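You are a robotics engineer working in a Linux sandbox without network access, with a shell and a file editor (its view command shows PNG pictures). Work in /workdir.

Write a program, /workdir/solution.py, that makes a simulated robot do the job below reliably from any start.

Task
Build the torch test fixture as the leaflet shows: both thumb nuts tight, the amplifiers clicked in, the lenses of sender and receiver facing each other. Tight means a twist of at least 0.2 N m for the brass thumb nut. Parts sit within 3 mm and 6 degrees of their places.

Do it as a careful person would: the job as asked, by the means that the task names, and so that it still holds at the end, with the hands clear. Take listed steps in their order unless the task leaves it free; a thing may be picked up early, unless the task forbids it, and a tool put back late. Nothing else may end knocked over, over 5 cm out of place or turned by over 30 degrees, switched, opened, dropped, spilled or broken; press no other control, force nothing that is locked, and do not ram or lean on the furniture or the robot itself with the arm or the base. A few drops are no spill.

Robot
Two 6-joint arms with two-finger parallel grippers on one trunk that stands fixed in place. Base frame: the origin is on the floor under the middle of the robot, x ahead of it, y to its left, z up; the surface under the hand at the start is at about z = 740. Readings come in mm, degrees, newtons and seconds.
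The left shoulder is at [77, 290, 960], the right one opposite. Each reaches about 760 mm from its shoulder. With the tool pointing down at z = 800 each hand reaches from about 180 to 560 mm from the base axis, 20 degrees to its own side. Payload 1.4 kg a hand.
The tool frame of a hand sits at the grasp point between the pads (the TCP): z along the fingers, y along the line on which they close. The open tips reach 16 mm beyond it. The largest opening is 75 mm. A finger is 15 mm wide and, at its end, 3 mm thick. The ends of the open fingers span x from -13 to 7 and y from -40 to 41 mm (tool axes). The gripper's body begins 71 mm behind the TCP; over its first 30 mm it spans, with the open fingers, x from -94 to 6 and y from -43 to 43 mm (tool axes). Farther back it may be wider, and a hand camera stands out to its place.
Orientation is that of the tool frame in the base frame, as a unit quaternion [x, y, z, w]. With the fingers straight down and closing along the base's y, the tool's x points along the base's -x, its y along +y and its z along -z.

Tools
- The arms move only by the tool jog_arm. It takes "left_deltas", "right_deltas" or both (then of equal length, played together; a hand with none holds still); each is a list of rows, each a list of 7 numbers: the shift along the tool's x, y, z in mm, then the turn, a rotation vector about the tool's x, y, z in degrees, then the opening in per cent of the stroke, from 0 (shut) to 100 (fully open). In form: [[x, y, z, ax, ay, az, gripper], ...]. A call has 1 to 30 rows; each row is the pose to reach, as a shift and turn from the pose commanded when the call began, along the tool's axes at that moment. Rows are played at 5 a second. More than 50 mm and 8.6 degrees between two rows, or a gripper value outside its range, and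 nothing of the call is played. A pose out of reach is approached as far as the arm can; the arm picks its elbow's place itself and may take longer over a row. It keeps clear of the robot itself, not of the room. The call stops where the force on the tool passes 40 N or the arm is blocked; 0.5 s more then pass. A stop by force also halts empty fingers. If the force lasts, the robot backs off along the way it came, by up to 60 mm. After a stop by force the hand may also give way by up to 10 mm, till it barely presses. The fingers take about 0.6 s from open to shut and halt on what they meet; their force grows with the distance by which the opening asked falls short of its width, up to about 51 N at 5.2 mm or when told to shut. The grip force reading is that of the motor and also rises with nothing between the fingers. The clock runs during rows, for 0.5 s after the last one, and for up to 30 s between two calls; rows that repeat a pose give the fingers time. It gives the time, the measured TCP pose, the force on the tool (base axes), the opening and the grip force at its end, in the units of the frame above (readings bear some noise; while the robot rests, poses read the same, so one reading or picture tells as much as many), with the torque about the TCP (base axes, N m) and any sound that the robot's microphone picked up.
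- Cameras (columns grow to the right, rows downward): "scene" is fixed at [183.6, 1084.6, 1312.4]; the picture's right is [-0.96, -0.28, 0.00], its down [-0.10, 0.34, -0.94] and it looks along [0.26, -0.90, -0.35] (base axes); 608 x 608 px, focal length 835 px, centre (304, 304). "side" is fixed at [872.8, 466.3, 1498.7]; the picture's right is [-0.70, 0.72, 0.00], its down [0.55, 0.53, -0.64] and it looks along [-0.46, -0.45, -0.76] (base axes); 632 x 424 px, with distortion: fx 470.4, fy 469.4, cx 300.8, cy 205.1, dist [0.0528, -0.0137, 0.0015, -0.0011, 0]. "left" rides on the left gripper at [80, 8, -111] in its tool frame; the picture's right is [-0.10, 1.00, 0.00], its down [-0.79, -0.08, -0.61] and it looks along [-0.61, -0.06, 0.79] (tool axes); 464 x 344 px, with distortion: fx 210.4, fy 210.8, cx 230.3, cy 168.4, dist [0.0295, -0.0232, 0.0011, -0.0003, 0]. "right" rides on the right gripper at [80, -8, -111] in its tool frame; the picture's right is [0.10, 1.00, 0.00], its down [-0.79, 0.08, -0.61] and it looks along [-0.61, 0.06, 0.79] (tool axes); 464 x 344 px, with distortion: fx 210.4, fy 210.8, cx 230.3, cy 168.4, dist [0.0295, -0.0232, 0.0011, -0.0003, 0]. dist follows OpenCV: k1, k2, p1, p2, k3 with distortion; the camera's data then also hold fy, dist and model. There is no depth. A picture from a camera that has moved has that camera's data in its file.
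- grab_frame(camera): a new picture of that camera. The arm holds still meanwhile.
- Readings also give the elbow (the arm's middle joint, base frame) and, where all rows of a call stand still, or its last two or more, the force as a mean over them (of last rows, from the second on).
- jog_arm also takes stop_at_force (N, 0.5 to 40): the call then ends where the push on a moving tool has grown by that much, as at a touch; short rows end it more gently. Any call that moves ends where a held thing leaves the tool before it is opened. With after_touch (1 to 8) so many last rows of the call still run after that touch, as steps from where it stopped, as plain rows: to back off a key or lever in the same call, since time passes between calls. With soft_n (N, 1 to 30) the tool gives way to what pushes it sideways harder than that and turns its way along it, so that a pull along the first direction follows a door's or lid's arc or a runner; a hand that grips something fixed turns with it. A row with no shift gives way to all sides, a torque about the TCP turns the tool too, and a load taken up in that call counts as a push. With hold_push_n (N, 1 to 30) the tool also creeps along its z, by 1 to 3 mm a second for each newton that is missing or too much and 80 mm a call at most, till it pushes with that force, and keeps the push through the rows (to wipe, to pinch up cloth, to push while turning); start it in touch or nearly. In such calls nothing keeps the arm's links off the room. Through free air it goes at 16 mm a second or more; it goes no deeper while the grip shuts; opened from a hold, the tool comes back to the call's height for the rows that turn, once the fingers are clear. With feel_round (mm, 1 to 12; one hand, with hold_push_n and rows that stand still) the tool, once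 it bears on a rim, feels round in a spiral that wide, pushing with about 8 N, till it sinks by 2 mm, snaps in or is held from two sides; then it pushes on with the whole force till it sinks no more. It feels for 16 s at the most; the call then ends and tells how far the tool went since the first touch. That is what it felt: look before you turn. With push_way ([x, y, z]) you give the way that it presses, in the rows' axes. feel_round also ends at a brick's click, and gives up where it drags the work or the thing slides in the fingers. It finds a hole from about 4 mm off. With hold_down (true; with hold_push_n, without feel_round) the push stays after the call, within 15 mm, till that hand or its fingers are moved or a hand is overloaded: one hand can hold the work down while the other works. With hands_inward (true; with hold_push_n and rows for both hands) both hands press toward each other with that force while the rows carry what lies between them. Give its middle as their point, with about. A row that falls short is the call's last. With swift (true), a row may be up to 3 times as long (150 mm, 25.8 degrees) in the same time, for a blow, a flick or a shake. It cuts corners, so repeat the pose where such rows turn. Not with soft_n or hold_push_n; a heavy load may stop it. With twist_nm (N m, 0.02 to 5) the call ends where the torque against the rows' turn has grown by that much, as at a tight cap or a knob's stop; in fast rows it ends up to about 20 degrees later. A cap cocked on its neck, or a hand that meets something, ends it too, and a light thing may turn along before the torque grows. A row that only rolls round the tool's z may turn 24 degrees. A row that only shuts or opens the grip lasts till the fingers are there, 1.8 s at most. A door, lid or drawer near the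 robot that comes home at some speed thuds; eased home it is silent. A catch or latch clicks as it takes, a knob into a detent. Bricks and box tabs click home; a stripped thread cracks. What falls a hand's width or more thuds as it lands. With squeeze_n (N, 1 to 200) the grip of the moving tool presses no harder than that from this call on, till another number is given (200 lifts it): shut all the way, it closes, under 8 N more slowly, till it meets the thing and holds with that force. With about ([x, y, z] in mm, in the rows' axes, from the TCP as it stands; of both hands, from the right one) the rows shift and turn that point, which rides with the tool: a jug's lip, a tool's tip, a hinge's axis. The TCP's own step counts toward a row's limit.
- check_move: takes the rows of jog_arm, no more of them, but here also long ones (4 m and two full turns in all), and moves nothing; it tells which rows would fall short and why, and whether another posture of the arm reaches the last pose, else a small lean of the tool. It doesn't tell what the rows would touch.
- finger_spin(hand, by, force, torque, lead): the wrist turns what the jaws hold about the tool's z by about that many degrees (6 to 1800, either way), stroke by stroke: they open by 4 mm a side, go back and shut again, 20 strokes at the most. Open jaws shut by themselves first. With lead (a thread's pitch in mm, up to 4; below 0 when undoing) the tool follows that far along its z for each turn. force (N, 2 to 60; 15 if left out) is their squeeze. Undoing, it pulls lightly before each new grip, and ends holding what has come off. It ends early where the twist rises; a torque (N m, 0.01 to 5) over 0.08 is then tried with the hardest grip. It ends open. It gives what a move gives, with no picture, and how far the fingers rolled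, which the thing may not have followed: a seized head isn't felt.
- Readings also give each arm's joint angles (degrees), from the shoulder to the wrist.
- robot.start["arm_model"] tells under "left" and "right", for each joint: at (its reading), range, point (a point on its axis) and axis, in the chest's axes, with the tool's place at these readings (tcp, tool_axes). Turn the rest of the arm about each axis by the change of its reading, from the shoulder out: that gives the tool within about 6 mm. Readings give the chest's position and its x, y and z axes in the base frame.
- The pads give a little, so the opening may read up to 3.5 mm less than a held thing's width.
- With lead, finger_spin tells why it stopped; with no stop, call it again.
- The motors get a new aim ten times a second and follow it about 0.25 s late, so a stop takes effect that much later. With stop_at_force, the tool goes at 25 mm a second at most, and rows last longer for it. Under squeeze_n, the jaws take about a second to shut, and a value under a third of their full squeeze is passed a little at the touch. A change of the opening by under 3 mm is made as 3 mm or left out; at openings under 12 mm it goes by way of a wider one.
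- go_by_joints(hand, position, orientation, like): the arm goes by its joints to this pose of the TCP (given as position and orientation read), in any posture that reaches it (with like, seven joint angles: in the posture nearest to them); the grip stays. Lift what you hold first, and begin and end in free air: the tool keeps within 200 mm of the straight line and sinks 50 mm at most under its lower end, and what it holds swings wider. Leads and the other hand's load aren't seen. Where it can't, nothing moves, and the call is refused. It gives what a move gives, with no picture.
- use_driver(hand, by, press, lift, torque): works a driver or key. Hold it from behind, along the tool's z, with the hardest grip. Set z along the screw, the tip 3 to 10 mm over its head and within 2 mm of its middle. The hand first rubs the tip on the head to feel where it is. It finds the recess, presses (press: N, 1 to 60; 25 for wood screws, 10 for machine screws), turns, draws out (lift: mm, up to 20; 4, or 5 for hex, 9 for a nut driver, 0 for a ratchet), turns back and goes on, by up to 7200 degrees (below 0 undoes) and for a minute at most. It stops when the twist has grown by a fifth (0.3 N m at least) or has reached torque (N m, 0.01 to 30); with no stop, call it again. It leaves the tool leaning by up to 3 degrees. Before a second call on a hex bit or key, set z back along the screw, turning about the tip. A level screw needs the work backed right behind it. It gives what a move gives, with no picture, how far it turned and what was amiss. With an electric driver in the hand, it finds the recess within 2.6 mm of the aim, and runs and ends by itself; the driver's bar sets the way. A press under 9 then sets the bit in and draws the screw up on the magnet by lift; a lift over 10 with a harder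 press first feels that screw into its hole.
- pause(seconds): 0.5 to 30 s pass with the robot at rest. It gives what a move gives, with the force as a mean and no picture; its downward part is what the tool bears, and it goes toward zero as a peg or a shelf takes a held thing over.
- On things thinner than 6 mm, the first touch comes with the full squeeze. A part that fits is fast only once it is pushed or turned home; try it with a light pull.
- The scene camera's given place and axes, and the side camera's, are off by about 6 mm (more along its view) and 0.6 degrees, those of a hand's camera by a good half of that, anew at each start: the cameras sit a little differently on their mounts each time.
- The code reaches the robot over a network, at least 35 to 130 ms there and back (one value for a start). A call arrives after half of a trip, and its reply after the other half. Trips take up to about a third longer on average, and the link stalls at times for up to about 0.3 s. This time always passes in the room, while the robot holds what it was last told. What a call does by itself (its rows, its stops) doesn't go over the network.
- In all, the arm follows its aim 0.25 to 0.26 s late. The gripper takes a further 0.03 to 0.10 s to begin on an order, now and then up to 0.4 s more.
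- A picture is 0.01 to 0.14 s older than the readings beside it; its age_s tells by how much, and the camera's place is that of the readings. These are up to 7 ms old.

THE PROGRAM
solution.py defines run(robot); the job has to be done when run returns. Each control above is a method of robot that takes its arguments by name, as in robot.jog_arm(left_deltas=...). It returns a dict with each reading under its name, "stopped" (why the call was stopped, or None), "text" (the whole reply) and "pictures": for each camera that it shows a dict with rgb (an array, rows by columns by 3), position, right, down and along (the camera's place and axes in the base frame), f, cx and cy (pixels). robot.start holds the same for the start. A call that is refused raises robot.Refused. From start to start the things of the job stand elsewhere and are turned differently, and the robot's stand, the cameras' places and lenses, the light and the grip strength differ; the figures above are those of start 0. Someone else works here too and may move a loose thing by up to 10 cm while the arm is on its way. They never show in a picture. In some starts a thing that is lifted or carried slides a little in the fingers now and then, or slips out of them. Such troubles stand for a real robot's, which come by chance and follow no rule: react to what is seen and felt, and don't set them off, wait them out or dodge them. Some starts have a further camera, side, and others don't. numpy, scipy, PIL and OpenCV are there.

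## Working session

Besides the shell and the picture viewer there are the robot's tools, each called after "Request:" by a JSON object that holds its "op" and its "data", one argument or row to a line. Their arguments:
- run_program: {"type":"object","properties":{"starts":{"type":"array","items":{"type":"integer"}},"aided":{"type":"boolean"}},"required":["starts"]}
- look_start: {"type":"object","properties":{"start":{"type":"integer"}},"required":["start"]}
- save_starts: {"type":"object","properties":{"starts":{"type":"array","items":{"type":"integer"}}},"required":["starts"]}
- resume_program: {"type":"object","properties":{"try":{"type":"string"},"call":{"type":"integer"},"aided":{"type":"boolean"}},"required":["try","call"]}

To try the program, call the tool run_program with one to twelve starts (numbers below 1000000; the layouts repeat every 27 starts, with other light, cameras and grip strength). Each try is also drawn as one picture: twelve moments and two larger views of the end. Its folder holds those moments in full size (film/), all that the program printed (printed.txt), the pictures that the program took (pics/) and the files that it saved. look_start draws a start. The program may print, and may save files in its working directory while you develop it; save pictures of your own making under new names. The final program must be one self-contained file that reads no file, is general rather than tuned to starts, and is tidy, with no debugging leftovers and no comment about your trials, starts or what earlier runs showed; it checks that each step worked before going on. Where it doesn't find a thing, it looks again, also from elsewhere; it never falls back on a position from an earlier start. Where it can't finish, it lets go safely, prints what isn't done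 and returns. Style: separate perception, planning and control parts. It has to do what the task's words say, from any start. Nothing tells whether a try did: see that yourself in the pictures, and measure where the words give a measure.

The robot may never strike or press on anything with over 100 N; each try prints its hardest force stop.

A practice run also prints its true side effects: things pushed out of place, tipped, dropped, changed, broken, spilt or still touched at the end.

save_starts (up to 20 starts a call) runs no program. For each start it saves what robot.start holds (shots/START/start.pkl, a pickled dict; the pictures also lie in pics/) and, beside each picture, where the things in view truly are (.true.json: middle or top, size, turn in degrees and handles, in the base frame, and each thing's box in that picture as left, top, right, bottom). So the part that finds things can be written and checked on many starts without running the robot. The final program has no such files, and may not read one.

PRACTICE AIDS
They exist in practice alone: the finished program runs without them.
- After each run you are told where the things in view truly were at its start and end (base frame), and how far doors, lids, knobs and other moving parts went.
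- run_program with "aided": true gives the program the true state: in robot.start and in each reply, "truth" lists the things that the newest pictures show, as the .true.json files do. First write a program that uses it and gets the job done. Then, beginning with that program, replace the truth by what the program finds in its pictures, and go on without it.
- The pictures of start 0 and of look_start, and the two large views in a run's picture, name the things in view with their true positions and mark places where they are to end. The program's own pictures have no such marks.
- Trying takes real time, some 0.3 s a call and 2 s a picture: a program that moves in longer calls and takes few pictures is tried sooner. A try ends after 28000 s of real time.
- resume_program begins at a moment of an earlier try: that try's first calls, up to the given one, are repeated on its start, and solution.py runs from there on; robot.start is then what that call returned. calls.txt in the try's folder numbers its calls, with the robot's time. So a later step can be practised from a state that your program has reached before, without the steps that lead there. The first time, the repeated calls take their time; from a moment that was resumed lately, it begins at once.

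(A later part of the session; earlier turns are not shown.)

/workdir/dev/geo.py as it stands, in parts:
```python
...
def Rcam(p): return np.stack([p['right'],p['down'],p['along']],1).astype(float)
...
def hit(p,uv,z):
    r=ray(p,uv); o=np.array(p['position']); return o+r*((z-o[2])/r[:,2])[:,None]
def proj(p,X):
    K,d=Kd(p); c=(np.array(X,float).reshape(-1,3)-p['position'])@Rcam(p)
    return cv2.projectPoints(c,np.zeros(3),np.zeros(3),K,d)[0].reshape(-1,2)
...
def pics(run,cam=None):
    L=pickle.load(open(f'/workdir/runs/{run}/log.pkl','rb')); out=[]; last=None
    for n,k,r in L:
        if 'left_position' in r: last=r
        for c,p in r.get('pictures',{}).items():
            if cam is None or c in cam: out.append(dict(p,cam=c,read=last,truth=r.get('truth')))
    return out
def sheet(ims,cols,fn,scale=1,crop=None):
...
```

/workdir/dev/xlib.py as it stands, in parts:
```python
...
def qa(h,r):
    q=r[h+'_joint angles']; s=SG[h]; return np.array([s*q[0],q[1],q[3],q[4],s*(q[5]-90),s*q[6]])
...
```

Request:
{"op": "run_program", "data": {
  "starts": [5],
  "aided": true
}}

```text
start 5: the program ran to its end; ended at 117 s after 122 calls; force stops 0; side effects: none; picture: runs/007_start5/film.png
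truly, at the start (base frame, mm): buffer middle [313.0, 143.0, 758.0], turned -109.0 degrees; buffer middle [214.0, 239.0, 758.0], turned -99.0 degrees; buffer middle [348.0, 222.0, 758.0], turned -124.0 degrees; buffer middle [310.0, 183.0, 758.0], turned -102.0 degrees; nest plate middle [260.0, 10.0, 764.0], turned -90.0 degrees; barrel holder middle [412.0, 246.0, 784.0], turned -69.0 degrees; head nest middle [224.0, 155.0, 762.0], turned 146.0 degrees; setting gauge middle [227.0, -240.0, 794.0], turned -35.0 degrees; acrylic post middle [485.0, -185.0, 781.0], turned 57.0 degrees; beam sender middle [219.0, -119.0, 761.0], turned 110.0 degrees; acrylic post middle [374.0, -189.0, 781.0], turned 66.0 degrees; beam receiver middle [395.0, -274.0, 761.0], turned -10.0 degrees; brass thumb nut middle [499.0, -18.0, 750.0], turned -7.0 degrees; brass thumb nut middle [532.0, 288.0, 749.0], turned -134.0 degrees; fibre amplifier middle [319.0, -115.0, 755.0], turned 124.0 degrees; fibre amplifier middle [322.0, 41.0, 755.0], turned -88.0 degrees
truly, at the end (base frame, mm): buffer middle [313.0, 143.0, 758.0], turned -109.0 degrees; buffer middle [214.0, 239.0, 758.0], turned -99.0 degrees; buffer middle [348.0, 222.0, 758.0], turned -124.0 degrees; buffer middle [310.0, 183.0, 758.0], turned -102.0 degrees; nest plate middle [260.0, 10.0, 764.0], turned -90.0 degrees; barrel holder middle [412.0, 246.0, 784.0], turned -69.0 degrees; head nest middle [224.0, 155.0, 762.0], turned 146.0 degrees; setting gauge middle [227.0, -240.0, 794.0], turned -35.0 degrees; acrylic post middle [485.0, -185.0, 781.0], turned 57.0 degrees; beam sender middle [219.0, -119.0, 761.0], turned 110.0 degrees; acrylic post middle [374.0, -189.0, 781.0], turned 66.0 degrees; beam receiver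 middle [395.0, -274.0, 761.0], turned -10.0 degrees; brass thumb nut middle [499.0, -18.0, 750.0], turned -7.0 degrees; brass thumb nut middle [532.0, 288.0, 749.0], turned -134.0 degrees; fibre amplifier middle [319.0, -115.0, 755.0], turned 124.0 degrees; fibre amplifier middle [322.0, 41.0, 755.0], turned -88.0 degrees
{'name': 'buffer', 'centre': [313.0, 143.0, 758.0], 'size': [16.0, 16.0, 20.0], 'yaw': -109.0, 'tilt': 0, 'foot_top_z': [748.0, 768.0]}
right [ 300. -380. 1000.] err [-6.8  4.4 -2.8] dq [ 0.5 -0.6  1.5  0.3  0.4  2.2] F [-4.6, 1.1, -3.4] t 2.6
left [560. 150. 900.] err [-11.4   5.7  -0.9] dq [ 0.6 -1.   1.   2.3  1.4  0.2] F [-9.4, 4.4, -1.4] t 4.8
left [ 420.  150. 1000.] err [ 2.5 -2.5 -5.8] dq [ 0.9  1.  -1.5  2.9  2.5 -1.1] F [2.9, -1.3, 2.1] t 46.6
left [415.  50. 850.] err [ 4.8 -2.   0.4] dq [-0.6 -1.4  1.9 -2.9 -1.7  0.5] F [-9.1, 5.3, -1.5] t 59.1
left [415.  50. 795.] err [-1.3  1.   8.6] dq [-0.2 -0.8 -0.7  1.7 -0.7  0.4] F [-0.3, -1.2, 0.7] t 60.0
left [415.  50. 850.] err [  1.4  -1.5 -14.2] dq [ 0.1  1.3  0.9 -2.2  0.5  0.5] F [0.6, 0.0, -2.1] t 73.5
left [415.  50. 850.] err [-10.5   5.3 -13.1] dq [ 0.4  1.8 -1.   3.5  2.   0.3] F [6.4, -4.8, -1.6] t 75.1
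left [415.  50. 795.] err [-1.5  1.   6.6] dq [ 0.3 -0.9 -1.   2.7  0.9  0.3] F [1.4, -0.4, 2.5] t 76.0
left [415.  50. 850.] err [ 4.3  1.2 -8.5] dq [ 0.2  1.3  0.6 -2.5 -0.7  0. ] F [0.2, 0.8, -3.5] t 89.4
left [ 300.  200. 1000.] err [  5.2  -4.5 -11.5] dq [-1.1  1.   1.4 -2.6 -1.4 -1.9] F [-1.1, -0.1, -3.3] t 91.4
```

```bash
cd /workdir; python3 -c "
import sys; sys.path.insert(0,'dev')
from geo import *
from xlib import *
L=pickle.load(open(f'runs/007_start5/log.pkl','rb')); q0=None
for n,k,r in L:
    if r.get('tag') in('step','pause'):
        q=qa('left',r); q0=q if q0 is None else q0
        print(r['tag'][0],q-q0,r.get('dq'),r['left_position'],r['left_contact_force'],r['left_moment'])
    if r.get('tag')=='press':  print('P',r['cmd'][1][2],r['dq'],r['left_position'],r['left_contact_force'],r['left_moment'])
P=pics('007_start5')[4:]
sheet([p for p in P if p['cam']!='scene'],4,'a')
sheet([p['rgb'][100:450,150:550] for p in P if p['cam']=='scene'],4,'b',1.15)
"
```

```text
s [0. 0. 0. 0. 0. 0.] [ 0.6 -1.   0.5  1.5  1.   0.2] [553.9, 155.1, 903.1] [-9.0, 4.7, -0.8] [-0.02, 0.11, -0.09]
s [ 0.   0.1 -0.1 -0.2  0.   0. ] [ 0.5 -1.3  0.8  1.   0.8 -0.1] [555.0, 154.8, 902.7] [-10.3, 3.8, -0.9] [0.02, 0.12, -0.04]
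s [ 0.   0.5 -0.3 -0.2  0.   0.1] [ 0.4 -1.3  1.   0.7  0.6 -0.3] [555.7, 154.4, 901.1] [-8.4, 3.6, -0.7] [-0.02, 0.11, 0.01]
s [ 0.   0.9 -0.6 -0.1  0.   0.1] [ 0.2 -1.3  1.1  0.6  0.4 -0.6] [556.8, 154.2, 899.2] [-10.6, 2.7, -1.3] [-0.06, 0.04, 0.02]
s [ 0.   1.  -0.6 -0.2  0.   0.3] [ 0.1 -1.6  1.5  0.2  0.2 -0.6] [556.8, 154.4, 898.8] [-9.3, 2.4, -0.7] [-0.03, 0.05, 0.09]
s [ 0.   1.8 -1.4 -0.1  0.   0.5] [-0.  -1.2  1.1 -0.  -0.  -0.7] [559.2, 153.8, 896.8] [-11.0, 3.8, -1.9] [-0.06, 0.01, 0.04]
s [ 0.1  1.8 -1.4 -0.1  0.1  0.9] [-0.  -1.6  1.5 -0.3 -0.1 -0.6] [559.4, 154.7, 896.8] [-8.2, 2.3, -1.0] [-0.03, -0.01, 0.09]
s [ 0.2  2.5 -2.2 -0.1  0.1  1.2] [-0.  -1.3  1.1 -0.6 -0.3 -0.6] [562.2, 154.8, 894.6] [-12.1, 3.3, -1.6] [-0.05, -0.12, 0.09]
s [ 0.3  2.6 -2.2 -0.1  0.1  1.3] [-0.1 -1.6  1.5 -0.8 -0.5 -0.8] [562.3, 155.3, 893.8] [-10.8, 3.1, -1.2] [-0.04, -0.06, 0.1]
s [ 0.3  3.5 -3.6  0.5  0.1  1.6] [-0.2 -1.1  0.5 -0.5 -0.7 -0.7] [565.7, 154.7, 893.4] [-10.7, 3.9, -1.3] [-0.05, -0.12, 0.08]
s [ 0.3  3.9 -4.   0.9  0.3  1.7] [-0.3 -1.1  0.5 -0.4 -0.7 -0.9] [565.3, 154.3, 891.6] [-11.4, 2.6, -1.2] [-0.01, -0.13, 0.08]
s [ 0.3  4.  -4.1  1.1  0.5  1.8] [-0.2 -0.6 -0.   0.1 -0.3 -0.5] [565.0, 153.9, 891.3] [-9.9, 3.3, -2.8] [-0.07, -0.09, 0.09]
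s [ 0.3  4.  -4.1  1.   0.5  1.8] [-0.1 -0.2 -0.4  0.3 -0.1 -0.3] [565.0, 153.8, 891.3] [-2.7, 0.4, 0.4] [-0.03, -0.03, 0.08]
s [ 0.2  3.9 -4.   1.   0.5  1.7] [-0.   0.1 -0.7  0.5  0.1 -0.1] [564.6, 152.6, 891.4] [1.8, -0.3, 0.7] [0.0, 0.03, -0.01]
s [ 0.1  3.9 -4.   1.   0.5  1.7] [-0.   0.5 -1.1  0.8  0.3  0.2] [564.4, 152.3, 891.5] [0.4, -0.4, 1.3] [0.0, 0.01, -0.05]
s [ 0.   3.9 -3.7  0.9  0.5  1.7] [-0.   0.9 -1.2  1.   0.5  0.5] [563.1, 152.2, 890.2] [6.0, -1.2, 0.9] [0.04, 0.08, -0.04]
s [ 0.1  3.8 -3.1  0.7  0.5  1.7] [ 0.2  1.2 -1.   1.1  0.7  0.8] [561.3, 153.0, 887.3] [8.7, -2.5, 1.2] [0.01, 0.04, -0.05]
s [ 0.   3.8 -3.   0.7  0.4  1.3] [ 0.2  1.6 -1.3  1.4  0.8  0.6] [560.9, 152.5, 886.9] [8.5, -2.6, 1.7] [-0.01, 0.05, -0.09]
s [ 0.   3.7 -2.1  0.2  0.2  1.1] [ 0.4  1.9 -0.8  1.1  0.8  0.7] [558.8, 153.3, 883.2] [9.6, -3.4, 0.4] [-0.02, 0.11, -0.12]
s [ 0.   3.7 -2.1  0.2  0.   0.9] [ 0.5  2.3 -1.2  1.4  0.8  0.8] [558.9, 153.6, 883.3] [9.2, -1.4, 0.5] [0.01, 0.09, -0.09]
s [-0.4  3.1 -1.5 -0.3 -0.3  0.7] [ 0.2  2.1 -1.   1.2  0.7  0.9] [558.2, 151.5, 886.2] [11.0, -2.4, 0.4] [0.02, 0.13, -0.08]
s [-0.4  2.8 -1.1 -0.8 -0.4  0.2] [ 0.3  2.2 -1.   1.   0.8  0.7] [558.4, 150.9, 887.1] [12.6, -2.5, 0.0] [-0.04, 0.18, -0.12]
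s [-0.4  2.6 -1.1 -0.9 -0.4  0. ] [ 0.4  2.4 -1.4  1.2  1.   0.7] [558.8, 150.8, 888.4] [10.5, -3.4, 0.1] [0.0, 0.1, -0.13]
s [-0.7  2.3 -0.9 -0.9 -0.9 -0.5] [ 0.3  2.5 -1.6  1.4  0.7  0.5] [558.2, 149.4, 890.6] [10.7, -2.9, 0.4] [0.01, 0.12, -0.11]
s [-0.8  1.9 -0.5 -1.2 -1.2 -0.6] [ 0.3  2.5 -1.6  1.4  0.6  0.7] [557.7, 149.3, 892.0] [11.9, -2.3, 0.6] [0.0, 0.13, -0.09]
s [-0.8  1.4  0.  -1.4 -1.2 -0.8] [ 0.4  2.4 -1.5  1.5  0.8  0.8] [556.9, 149.5, 893.9] [10.6, -2.9, 1.0] [0.02, 0.11, -0.11]
s [-0.9  1.   0.4 -1.8 -1.3 -1.1] [ 0.4  2.4 -1.5  1.4  0.9  0.8] [556.8, 149.0, 895.8] [11.4, -2.2, 0.6] [-0.02, 0.13, -0.11]
s [-1.   0.6  1.  -2.3 -1.7 -1.3] [ 0.4  2.4 -1.3  1.2  0.7  0.8] [556.5, 148.8, 896.7] [11.5, -2.4, -0.4] [0.03, 0.09, -0.12]
s [-1.   0.   1.6 -2.6 -1.7 -1.5] [ 0.6  2.2 -1.1  1.1  0.9  0.9] [555.2, 148.5, 898.6] [10.6, -2.9, -0.7] [0.06, 0.09, -0.08]
s [-1.2 -0.2  1.7 -2.7 -1.8 -2.1] [ 0.5  2.4 -1.4  1.3  1.   0.6] [555.0, 147.3, 900.3] [11.3, -3.5, 0.4] [0.0, 0.15, -0.11]
s [-1.4 -0.8  2.2 -3.  -2.2 -2.1] [ 0.4  2.2 -1.3  1.3  0.8  0.9] [553.9, 146.9, 902.1] [10.5, -2.8, 1.2] [0.02, 0.11, -0.12]
s [-1.4 -0.8  2.2 -3.1 -2.2 -2.1] [ 0.3  1.8 -0.9  0.9  0.6  0.6] [554.2, 146.9, 902.3] [8.0, -2.5, 0.4] [0.04, 0.14, -0.11]
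s [-1.4 -0.7  2.2 -3.1 -2.2 -2.1] [ 0.2  1.5 -0.5  0.6  0.4  0.3] [554.1, 146.9, 902.2] [5.6, -1.8, 0.9] [0.03, 0.02, -0.03]
s [-1.4 -0.7  2.2 -3.1 -2.2 -2.1] [ 0.   1.1 -0.1  0.4  0.2  0. ] [554.2, 146.9, 902.2] [4.9, -1.5, 0.2] [-0.02, 0.11, -0.01]
s [-1.4 -0.7  2.2 -3.  -2.2 -2.1] [-0.1  0.7  0.3  0.2 -0.  -0.2] [554.2, 147.0, 902.1] [-1.1, 0.8, -1.2] [0.04, -0.06, -0.03]
s [-1.2 -0.7  2.1 -3.  -2.2 -2. ] [-0.   0.3  0.6 -0.1 -0.2 -0.4] [554.7, 147.8, 902.4] [-4.2, 0.4, -2.5] [-0.02, -0.04, 0.07]
s [-1.2 -0.7  2.1 -3.  -2.2 -2. ] [-0.1 -0.1  1.  -0.4 -0.4 -0.7] [554.9, 148.2, 902.4] [-3.8, 1.0, -1.3] [-0.07, -0.03, 0.07]
s [-1.1 -0.6  2.  -3.  -2.1 -1.7] [-0.1 -0.4  1.3 -0.7 -0.5 -0.7] [555.2, 149.1, 902.3] [-7.5, 2.8, -2.9] [0.0, -0.08, 0.08]
s [-1.1 -0.6  2.  -3.  -2.1 -1.4] [-0.3 -0.8  1.7 -0.9 -0.7 -0.7] [555.3, 149.3, 902.3] [-7.4, 2.0, -2.8] [-0.01, -0.07, 0.1]
s [-1.1 -0.6  1.1 -2.7 -2.  -1. ] [-0.4 -1.2  1.2 -0.9 -0.8 -0.5] [558.4, 148.5, 907.0] [-9.7, 2.6, -2.4] [-0.02, -0.08, 0.08]
s [-1.  -0.2  0.1 -2.1 -1.6 -0.7] [-0.4 -1.2  0.6 -0.6 -0.6 -0.5] [560.0, 147.0, 908.4] [-11.0, 3.4, -1.7] [0.0, -0.12, 0.11]
p [-1.  -0.1 -0.1 -1.8 -1.4 -0.7] None [559.7, 146.8, 908.5] [-9.2, 3.6, -1.0] [-0.03, -0.05, 0.12]
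p [-1.  -0.1 -0.2 -1.8 -1.4 -0.7] None [560.0, 146.9, 908.6] [-10.3, 3.2, -1.8] [-0.01, -0.1, 0.11]
p [-1.  -0.1 -0.2 -1.8 -1.4 -0.6] None [560.3, 147.0, 908.7] [-8.4, 2.2, -0.6] [0.0, -0.09, 0.11]
P 790.0 [-0.2 -1.1 -0.9  1.  -0.7  0.4] [418.8, 47.6, 802.1] [-0.2, -0.5, 3.0] [0.15, 0.03, -0.09]
P 784.0 [-0.2 -1.5 -0.8  0.8 -0.7  0.4] [419.4, 47.3, 797.6] [-0.2, -0.5, 2.9] [0.12, 0.01, 0.0]
P 778.0 [-0.3 -1.5 -0.7  0.9 -0.7  0.4] [419.0, 47.7, 792.2] [0.1, -0.3, 3.0] [0.07, 0.03, -0.05]
P 772.0 [-0.3 -1.5 -0.7  0.9 -0.7  0.4] [419.3, 47.4, 786.2] [-0.2, -0.9, 2.7] [0.1, 0.03, -0.01]
P 766.0 [-0.3 -1.3 -1.   0.9 -0.7  0.4] [420.1, 46.7, 779.7] [-0.6, -0.1, 3.2] [0.09, 0.01, -0.03]
P 760.0 [-0.3 -2.  -1.3  1.6 -0.7  0.4] [420.7, 46.6, 779.1] [1.4, -0.2, 5.9] [0.12, 0.02, -0.04]
P 754.0 [-0.3 -2.5 -1.5  2.4 -0.6  0.4] [420.7, 46.5, 778.8] [0.4, 0.4, 8.4] [0.09, 0.05, -0.05]
P 748.0 [-0.2 -3.2 -1.7  3.2 -0.6  0.4] [420.7, 46.5, 778.6] [-2.1, 1.0, 8.8] [0.1, 0.04, -0.01]
P 742.0 [-0.1 -3.9 -1.7  4.1 -0.4  0.4] [420.8, 46.7, 778.4] [1.2, 0.1, 12.1] [0.14, 0.06, 0.0]
P 736.0 [-0.1 -4.5 -1.8  4.8 -0.3  0.4] [420.8, 46.6, 778.2] [-1.0, 1.5, 14.0] [0.15, 0.06, 0.01]
P 730.0 [-0.1 -5.2 -1.9  5.6 -0.2  0.4] [420.6, 46.3, 777.6] [-1.8, 1.7, 15.9] [0.13, 0.04, -0.03]
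P 724.0 [-0.1 -5.9 -2.   6.4 -0.1  0.3] [420.5, 46.2, 777.4] [0.0, 1.1, 17.5] [0.16, 0.09, 0.05]
P 718.0 [ 0.1 -6.6 -2.   7.1  0.2  0.4] [420.6, 46.5, 777.1] [-4.6, 4.1, 20.9] [0.14, 0.08, 0.04]
P 712.0 [-0.  -7.3 -2.   7.9  0.3  0.4] [420.1, 45.5, 776.8] [-8.1, 6.2, 24.4] [0.06, -0.09, 0.03]
P 706.0 [-0.  -8.1 -2.   8.5  0.4  0.4] [419.8, 45.2, 776.6] [-5.9, 5.3, 25.6] [0.13, -0.01, 0.02]
P 790.0 [ 0.3 -1.2 -1.3  1.6  0.9  0.3] [419.3, 46.3, 801.9] [-0.1, -0.5, 3.6] [0.01, 0.16, -0.06]
P 784.0 [ 0.3 -1.1 -1.5  1.7  0.9  0.3] [419.9, 45.4, 795.7] [1.4, 0.0, 3.6] [0.07, 0.16, -0.06]
P 778.0 [ 0.3 -1.  -1.2  1.6  0.9  0.2] [419.0, 46.0, 788.5] [1.0, -0.2, 3.5] [0.0, 0.12, -0.06]
P 772.0 [ 0.3 -1.4 -1.1  1.6  0.9  0.2] [418.9, 46.1, 784.0] [0.5, -0.8, 2.8] [0.02, 0.1, -0.08]
P 766.0 [ 0.3 -1.3 -1.1  1.6  0.9  0.2] [419.2, 46.0, 777.7] [1.7, -0.3, 3.8] [0.01, 0.1, -0.07]
P 760.0 [ 0.3 -1.7 -1.1  1.7  0.9  0.2] [420.5, 45.3, 774.7] [0.1, -0.2, 4.9] [-0.02, 0.12, -0.07]
P 754.0 [ 0.2 -2.4 -1.3  1.9  0.7  0.2] [422.5, 43.7, 774.1] [-3.6, 1.6, 10.7] [0.05, 0.12, 0.01]
P 748.0 [ 0.2 -3.1 -1.4  1.9  0.2  0.2] [425.4, 42.3, 773.9] [-4.8, 1.7, 14.0] [0.11, 0.15, -0.01]
P 742.0 [ 0.2 -3.7 -1.4  1.8 -0.3  0.2] [429.2, 41.5, 773.1] [-5.4, 1.7, 13.7] [0.03, 0.05, 0.04]
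P 736.0 [ 0.1 -4.2 -1.5  1.1 -0.9  0.2] [433.2, 39.2, 772.7] [-9.0, 3.4, 20.6] [0.08, 0.07, 0.04]
P 730.0 [-0.2 -4.9 -1.5  1.  -1.7  0.2] [436.0, 37.1, 772.2] [-6.9, 3.5, 17.1] [0.05, 0.04, 0.05]
P 724.0 [-0.3 -5.4 -1.4  0.6 -2.4  0.2] [439.2, 35.2, 771.7] [-9.8, 5.2, 22.8] [0.1, 0.03, 0.07]
P 718.0 [-0.5 -5.9 -1.5 -0.4 -3.2  0.3] [443.5, 32.4, 771.0] [-12.6, 6.5, 23.6] [0.05, -0.05, 0.1]
P 712.0 [-0.1 -3.8 -2.4 -7.  -3.1  0.2] [463.5, 19.2, 766.3] [-1.5, 1.5, 10.1] [0.03, -0.43, -0.03]
P 706.0 [ 0.  -4.5 -2.3 -6.8 -3.1  0.2] [465.0, 18.9, 765.7] [-3.5, 2.2, 14.1] [0.08, -0.06, 0.02]
```

View /workdir/v/a.png

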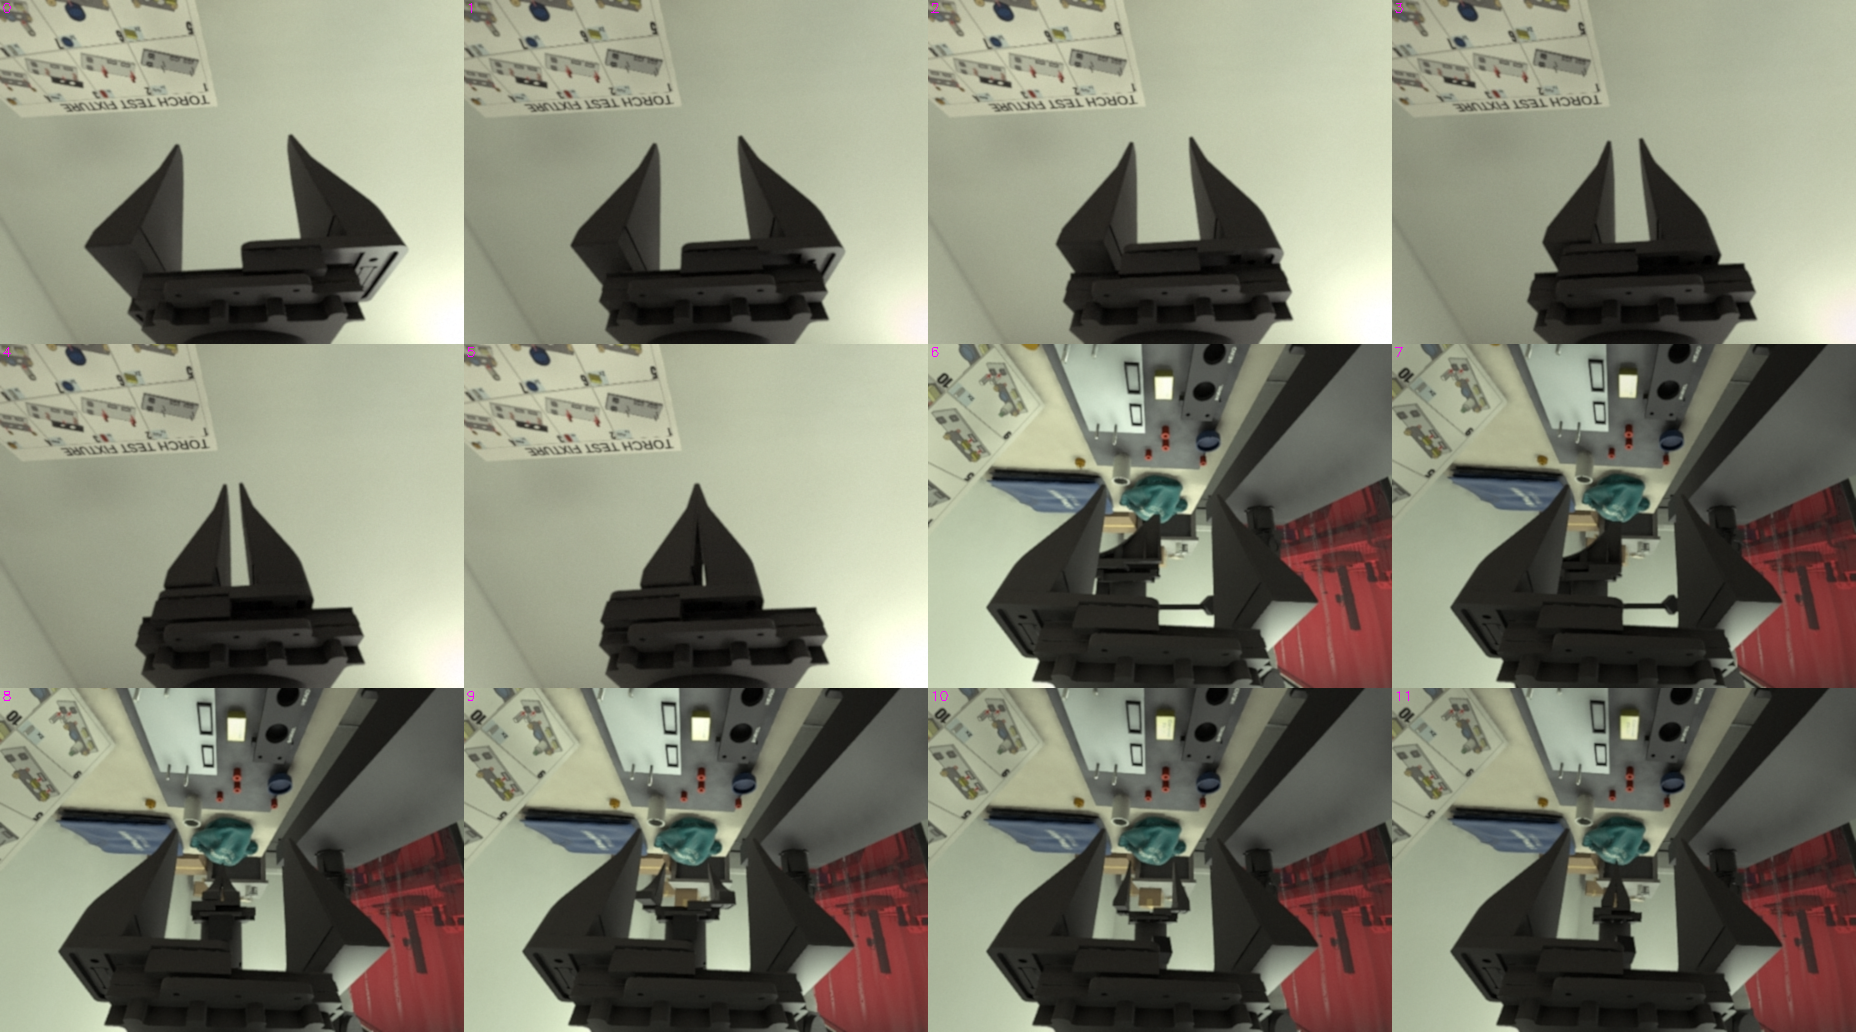

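```bash
cd /workdir; mkdir -p src; cat > src/a_geometry.py <<'E'
# ----------------------------------------------------------------------------
# Geometry: poses, solids and rays (mm and degrees)
# ----------------------------------------------------------------------------
EX, EY, EZ = np.eye(3)


def unit(v):
    v = np.asarray(v, float)
    return v / np.maximum(np.linalg.norm(v, axis=-1, keepdims=True), 1e-12)


def turn(vector):
    """Rotation matrices of rotation vectors."""
    return Rotation.from_rotvec(np.array(vector, float), degrees=True).as_matrix()


def turn_vector(rotation):
    return Rotation.from_matrix(rotation).as_rotvec(degrees=True)


def about(axis, angle):
    """Rotation matrices about a coordinate axis (0, 1 or 2)."""
    angle = np.radians(angle)
    i, j = (axis + 1) % 3, (axis + 2) % 3
    r = np.zeros(np.shape(angle) + (3, 3))
    r[..., axis, axis] = 1
    r[..., i, i] = r[..., j, j] = np.cos(angle)
    r[..., j, i] = np.sin(angle)
    r[..., i, j] = -np.sin(angle)
    return r


def pose(position=(0, 0, 0), rotation=np.eye(3)):
    position, rotation = np.asarray(position, float), np.asarray(rotation, float)
    t = np.zeros(np.broadcast_shapes(position.shape[:-1], rotation.shape[:-2]) + (4, 4))
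    t[..., :3, :3], t[..., :3, 3], t[..., 3, 3] = rotation, position, 1
    return t


def inverse(t):
    back = np.swapaxes(t[..., :3, :3], -1, -2)
    return pose(-(back @ t[..., :3, 3:])[..., 0], back)


def apply(t, points):
    return np.asarray(points, float) @ np.swapaxes(t[..., :3, :3], -1, -2) + (
        t[:3, 3] if t.ndim == 2 else t[..., None, :3, 3])


def shifted(t, shift):
    out = np.array(t)
    out[..., :3, 3] += shift
    return out


def nudged(t, twist):
    """A pose shifted by twist[:3] and turned about its own origin by twist[3:], in outer axes."""
    return pose(t[:3, 3] + twist[:3], turn(twist[3:]) @ t[:3, :3])


def twist_between(a, b):
    return np.r_[b[:3, 3] - a[:3, 3], turn_vector(b[:3, :3] @ a[:3, :3].T)]


def angle_between(a, b):
    return np.degrees(np.arccos(np.clip(np.sum(unit(a) * unit(b), -1), -1, 1)))


def swing(a, b):
    """The smallest rotation that takes direction a to direction b."""
    axis = np.cross(a, b)
    if np.linalg.norm(axis) < 1e-9:
        axis = np.cross(a, EX if abs(a[0]) < 0.9 else EY)
    return turn(unit(axis) * angle_between(a, b))


class Shape:
    """A union of boxes and cylinders, each of one material."""

    FIELDS = ("round", "axes", "centre", "half", "material")

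    def __init__(self, *arrays):
        self.round, self.axes, self.centre, self.half, self.material = arrays

    def __len__(self):
        return len(self.round)

    def __add__(self, other):
        return Shape(*(np.concatenate([getattr(self, f), getattr(other, f)]) for f in self.FIELDS))

    def __getitem__(self, which):
        return Shape(*(getattr(self, f)[which] for f in self.FIELDS))

    def at(self, t):
        return Shape(self.round, t[:3, :3] @ self.axes, apply(t, self.centre), self.half, self.material)

    def cast(self, origin, rays):
        """Distance to, and index of, the first solid on each unit ray (inf and -1 for none)."""
        offset = self.centre - origin
        miss = np.sum(offset ** 2, 1) - (rays @ offset.T) ** 2
        ray, solid = np.nonzero(miss < np.sum(self.half ** 2, 1))
        o = -np.einsum("mi,mij->mj", offset, self.axes)[solid]
        d = np.einsum("ni,nij->nj", rays[ray], self.axes[solid])
        d[np.abs(d) < 1e-9] = 1e-9
        half = self.half[solid]
        near, far = (-np.sign(d) * half - o) / d, (np.sign(d) * half - o) / d
        a = d[:, 0] ** 2 + d[:, 1] ** 2
        b = (o[:, 0] * d[:, 0] + o[:, 1] * d[:, 1]) / a
        square = b ** 2 - (o[:, 0] ** 2 + o[:, 1] ** 2 - half[:, 0] ** 2) / a
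        root, curved = np.sqrt(np.abs(square)), self.round[solid]
        enter = np.where(curved, np.maximum(-b - root, near[:, 2]), near.max(1))
        leave = np.where(curved, np.minimum(-b + root, far[:, 2]), far.min(1))
        hits = np.flatnonzero((enter < leave) & (enter > 0) & (~curved | (square > 0)))
        hits = hits[np.argsort(-enter[hits])]
        depth, index = np.full(len(rays), np.inf), np.full(len(rays), -1)
        depth[ray[hits]], index[ray[hits]] = enter[hits], solid[hits]
        return depth, index

    def distance(self, points, limit=60.0):
        """Signed distance from each point to the shape, up to a limit."""
        flat = points.reshape(-1, 3)
        best = np.full(len(flat), limit)
        for curved, axes, centre, half in zip(self.round, self.axes, self.centre, self.half):
            reach = np.abs(axes) @ half + limit
            near = np.flatnonzero(np.abs(flat[:, 2] - centre[2]) < reach[2])
            offset = flat[near] - centre
            close = (np.abs(offset[:, 0]) < reach[0]) & (np.abs(offset[:, 1]) < reach[1])
            near, local = near[close], np.abs(offset[close] @ axes)
            if curved:
                local[:, 0], local[:, 1] = np.hypot(local[:, 0], local[:, 1]), -1e3
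            out = local - half
            gap = np.sqrt(np.sum(np.maximum(out, 0) ** 2, 1)) + np.minimum(out.max(1, initial=-1e3), 0)
            best[near] = np.minimum(best[near], gap)
        return best.reshape(points.shape[:-1])

    def outline(self, eye, spacing):
        """Points, tangents and solid indices along all that could be an edge when seen from eye.

        The spacing is an angle in radians."""
        points, tangents, owners = [], [], []
        for i, (curved, axes, centre, half) in enumerate(zip(self.round, self.axes, self.centre, self.half)):
            local_eye = (eye - centre) @ axes
            step = spacing * max(np.linalg.norm(local_eye), 100.0)
            p, t = (rim_lines if curved else box_lines)(half, local_eye, step)
            points.append(p @ axes.T + centre)
            tangents.append(t @ axes.T)
            owners.append(np.full(len(p), i))
        return np.concatenate(points), np.concatenate(tangents), np.concatenate(owners)


def spread(half_length, step):
    count = int(2 * half_length / step + 0.4)
    return (np.arange(count) - (count - 1) / 2) * (2 * half_length / (count + 0.6))


def box_lines(half, eye, step):
    points, tangents = [np.zeros((0, 3))], [np.zeros((0, 3))]
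    for axis in range(3):
        i, j = (axis + 1) % 3, (axis + 2) % 3
        along = spread(half[axis], step)
        for a, b in ((1, 1), (1, -1), (-1, 1), (-1, -1)):
            if (a * eye[i] > half[i]) != (b * eye[j] > half[j]):
                p = np.empty((len(along), 3))
                p[:, axis], p[:, i], p[:, j] = along, a * half[i], b * half[j]
                points.append(p)
                tangents.append(np.tile(np.eye(3)[axis], (len(p), 1)))
    return np.concatenate(points), np.concatenate(tangents)


def rim_lines(half, eye, step):
    radius, height = half[0], half[2]
    angle = np.linspace(0, 2 * np.pi, max(int(2 * np.pi * radius / step), 6), endpoint=False)
    out = np.c_[np.cos(angle), np.sin(angle), 0 * angle]
    facing = out @ eye > radius
    points, tangents = [], []
    for end in (1, -1):
        rim = out[facing != (end * eye[2] > height)]
        points.append(rim * radius + EZ * end * height)
        tangents.append(np.c_[-rim[:, 1], rim[:, 0], rim[:, 2]])
    away = np.hypot(eye[0], eye[1])
    for side in (1, -1) if away > radius * 1.05 else ():
        a = np.arctan2(eye[1], eye[0]) + side * np.arccos(radius / away)
        along = spread(height, step)
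        points.append(np.outer(along, EZ) + [radius * np.cos(a), radius * np.sin(a), 0])
        tangents.append(np.tile(EZ, (len(along), 1)))
    return np.concatenate(points), np.concatenate(tangents)


def solid(curved, centre, half, material, axes=np.eye(3)):
    return Shape(np.array([curved]), np.array([axes], float), np.array([centre], float),
                 np.array([half], float), np.array([MATERIAL[material]]))


def box(x, y, length, width, low, high, material):
    return solid(False, (x, y, (low + high) / 2), (length / 2, width / 2, (high - low) / 2), material)


def cylinder(x, y, diameter, low, high, material):
    return solid(True, (x, y, (low + high) / 2), (diameter / 2, diameter / 2, (high - low) / 2), material)


def frame(x, y, length, width, wall, low, high, material):
    """Four walls round an opening of the given length and width."""
    return union([box(x + s * (length + wall) / 2, y, wall, width + 2 * wall, low, high, material) for s in (1, -1)]
                 + [box(x, y + s * (width + wall) / 2, length + 2 * wall, wall, low, high, material) for s in (1, -1)])


def union(shapes):
    return functools.reduce(Shape.__add__, shapes)
E
cat > dev/a2.py <<'E'
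import sys; sys.path.insert(0,'/workdir/dev')
from geo import *
from scipy.optimize import least_squares
from scipy.spatial.transform import Rotation as Rot
def moved(p,x):
    R=Rot.from_rotvec(x[3:],degrees=True).as_matrix()@Rcam(p)
    return dict(p,position=p['position']+x[:3],right=R[:,0],down=R[:,1],along=R[:,2])
P=pics('006_start5',('left','right'))[2:]
# name: {view:(u,v)} in the 3.2x sheet
obs={'NR':{10:(681,8),11:(488,966)},'FR':{10:(672,406),14:(485,1366)},'FL':{10:(1382,446),14:(1295,1417)},'NL':{11:(1243,1027)},
'matFR':{10:(265,415),14:(75,1361)},
's1a':{10:(760,66)},'s1b':{10:(866,75)},
's2c':{10:(735,402),14:(537,1383)},'s2d':{10:(812,407),14:(628,1386)},
'stNRb':{10:(995,263),14:(820,1218)},'stNRt':{10:(1028,293),14:(824,1305)},'stFRb':{10:(963,365),14:(802,1328)},'stFRt':{10:(1003,424),14:(804,1445)},
'stFLb':{10:(1374,395),14:(1293,1364)},'stFLt':{10:(1441,434),14:(1324,1437)},'stNLb':{10:(1440,300),14:(1394,1268)},'stNLt':{14:(1457,1385)},
'sl1a':{10:(1155,75),11:(850,1008)},'sl1b':{10:(1323,93),11:(980,1016)},'sl1c':{10:(1286,174),11:(962,1066),14:(1190,1121)},'sl1d':{10:(1121,159),11:(840,1059),14:(973,1104)},
'sl2a':{10:(1392,105),11:(1042,1023)},'sl2b':{11:(1173,1030)},'sl2c':{11:(1152,1082)},'sl2d':{10:(1349,181),11:(1024,1074),14:(1291,1134)},
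'h1a':{10:(255,289),14:(0,1255)},'h1c':{10:(355,370),14:(131,1326)},'h2a':{10:(436,305),14:(185,1257)},'h2c':{10:(523,380),14:(310,1334)},
'pFR':{11:(617,770)},'pFL':{11:(1222,830)},'pNL':{11:(1328,603)},'ho1':{11:(668,579)},'ho2':{11:(665,735)},'ho3':{11:(1262,645)},'ho4':{11:(1197,786)},'H1':{11:(848,678)},'H2':{11:(1058,697)},
'b1':{11:(1318,922)},'b2':{11:(1437,926)}}
Z=dict(NR=760,FR=760,FL=760,NL=760,matFR=748,s1a=772,s1b=772,stNRb=760,stFRb=760,stFLb=760,stNLb=760,stNLt=812,sl2b=766,sl2c=766,**{k:768 for k in 'pFR pFL pNL ho1 ho2 ho3 ho4 H1 H2 b1 b2'.split()})
known=dict(pFR=(288,-78),pFL=(288,98),pNL=(232,98),b1=(313,143),b2=(310,183))
V=[10,11,14]; off={10:0,11:544,14:1088}; names=list(obs)
uv=lambda n,v:(np.array(obs[n][v])-[0,off[v]]+.5)/3.2-.5
X0=np.array([hit(P[list(obs[n])[0]],uv(n,list(obs[n])[0]),Z.get(n,770))[0] for n in names])
def res(x):
    C={v:moved(P[v],x[6*i:6*i+6]) for i,v in enumerate(V)}; X=x[18:].reshape(-1,3); o=list(x[:18]*0.03); D=dict(zip(names,X))
    for n in names:
        for v in obs[n]: o+=list(proj(C[v],D[n])[0]-uv(n,v))
        if n in Z: o.append((D[n][2]-Z[n])*(2 if Z[n] in(768,748) else .5))
        if n in known: o+=list(D[n][:2]-known[n])
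    o+=[D['NR'][0]-D['NL'][0],D['FR'][0]-D['FL'][0],D['NR'][1]-D['FR'][1],D['NL'][1]-D['FL'][1]]
    return o
r=least_squares(res,np.r_[np.zeros(18),X0.ravel()]); print(r.x[:18].reshape(3,6),np.abs(r.fun).max())
for n,X in zip(names,r.x[18:].reshape(-1,3)): print(n,X-[260,10,0],end='; ')
E
python3 dev/a2.py
```

```text
[[ 3.9 -4.6 -9.1  1.7  0.3 -1.2]
 [ 3.7 -1.5 -4.9  0.7  1.  -1.1]
 [ 1.1 -5.  -6.2  1.6  0.2 -0.5]] 1.072271563677134
NR [  95.8 -134.5  759.7]; FR [ 205.5 -134.5  759.9]; FL [205.6 135.7 760.2]; NL [ 95.6 135.9 760.3]; matFR [ 225.2 -281.5  748. ]; s1a [ 105.6 -114.3  772. ]; s1b [105.3 -87.6 772. ]; s2c [ 194.4 -113.6  776. ]; s2d [196.3 -87.3 773. ]; stNRb [149.7 -35.6 759.5]; stNRt [150.  -35.8 789.1]; stFRb [183.5 -35.5 759.5]; stFRt [184.  -35.9 801.9]; stFLb [184.8 117.6 760. ]; stFLt [184.1 116.8 789.2]; stNLb [150.2 117.7 760.3]; stNLt [140.3 101.6 812. ]; sl1a [ 99.5  -7.9 761.5]; sl1b [ 98.5  39.3 763.1]; sl1c [118.2  37.7 765.8]; sl1d [119.8  -8.6 762.9]; sl2a [ 99.1  61.8 762.7]; sl2b [ 95.9 106.8 766. ]; sl2c [118.2 109.4 766. ]; sl2d [119.3  61.5 763.9]; h1a [ 177.6 -264.8  754.3]; h1c [ 200.1 -240.5  757.4]; h2a [ 177.9 -211.4  753.1]; h2c [ 199.5 -186.   757.5]; pFR [ 27.9 -88.2 768. ]; pFL [ 28.1  88.1 768. ]; pNL [-27.6  88.1 768. ]; ho1 [-16.1 -75.5 768. ]; ho2 [ 17.8 -75.3 768. ]; ho3 [-16.9  76.  768. ]; ho4 [ 17.3  75.2 768. ]; H1 [  0.2 -28.1 768. ]; H2 [ -0.5  28.  768. ]; b1 [ 52.7 133.1 768. ]; b2 [ 50.  172.9 768. ]; 
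```

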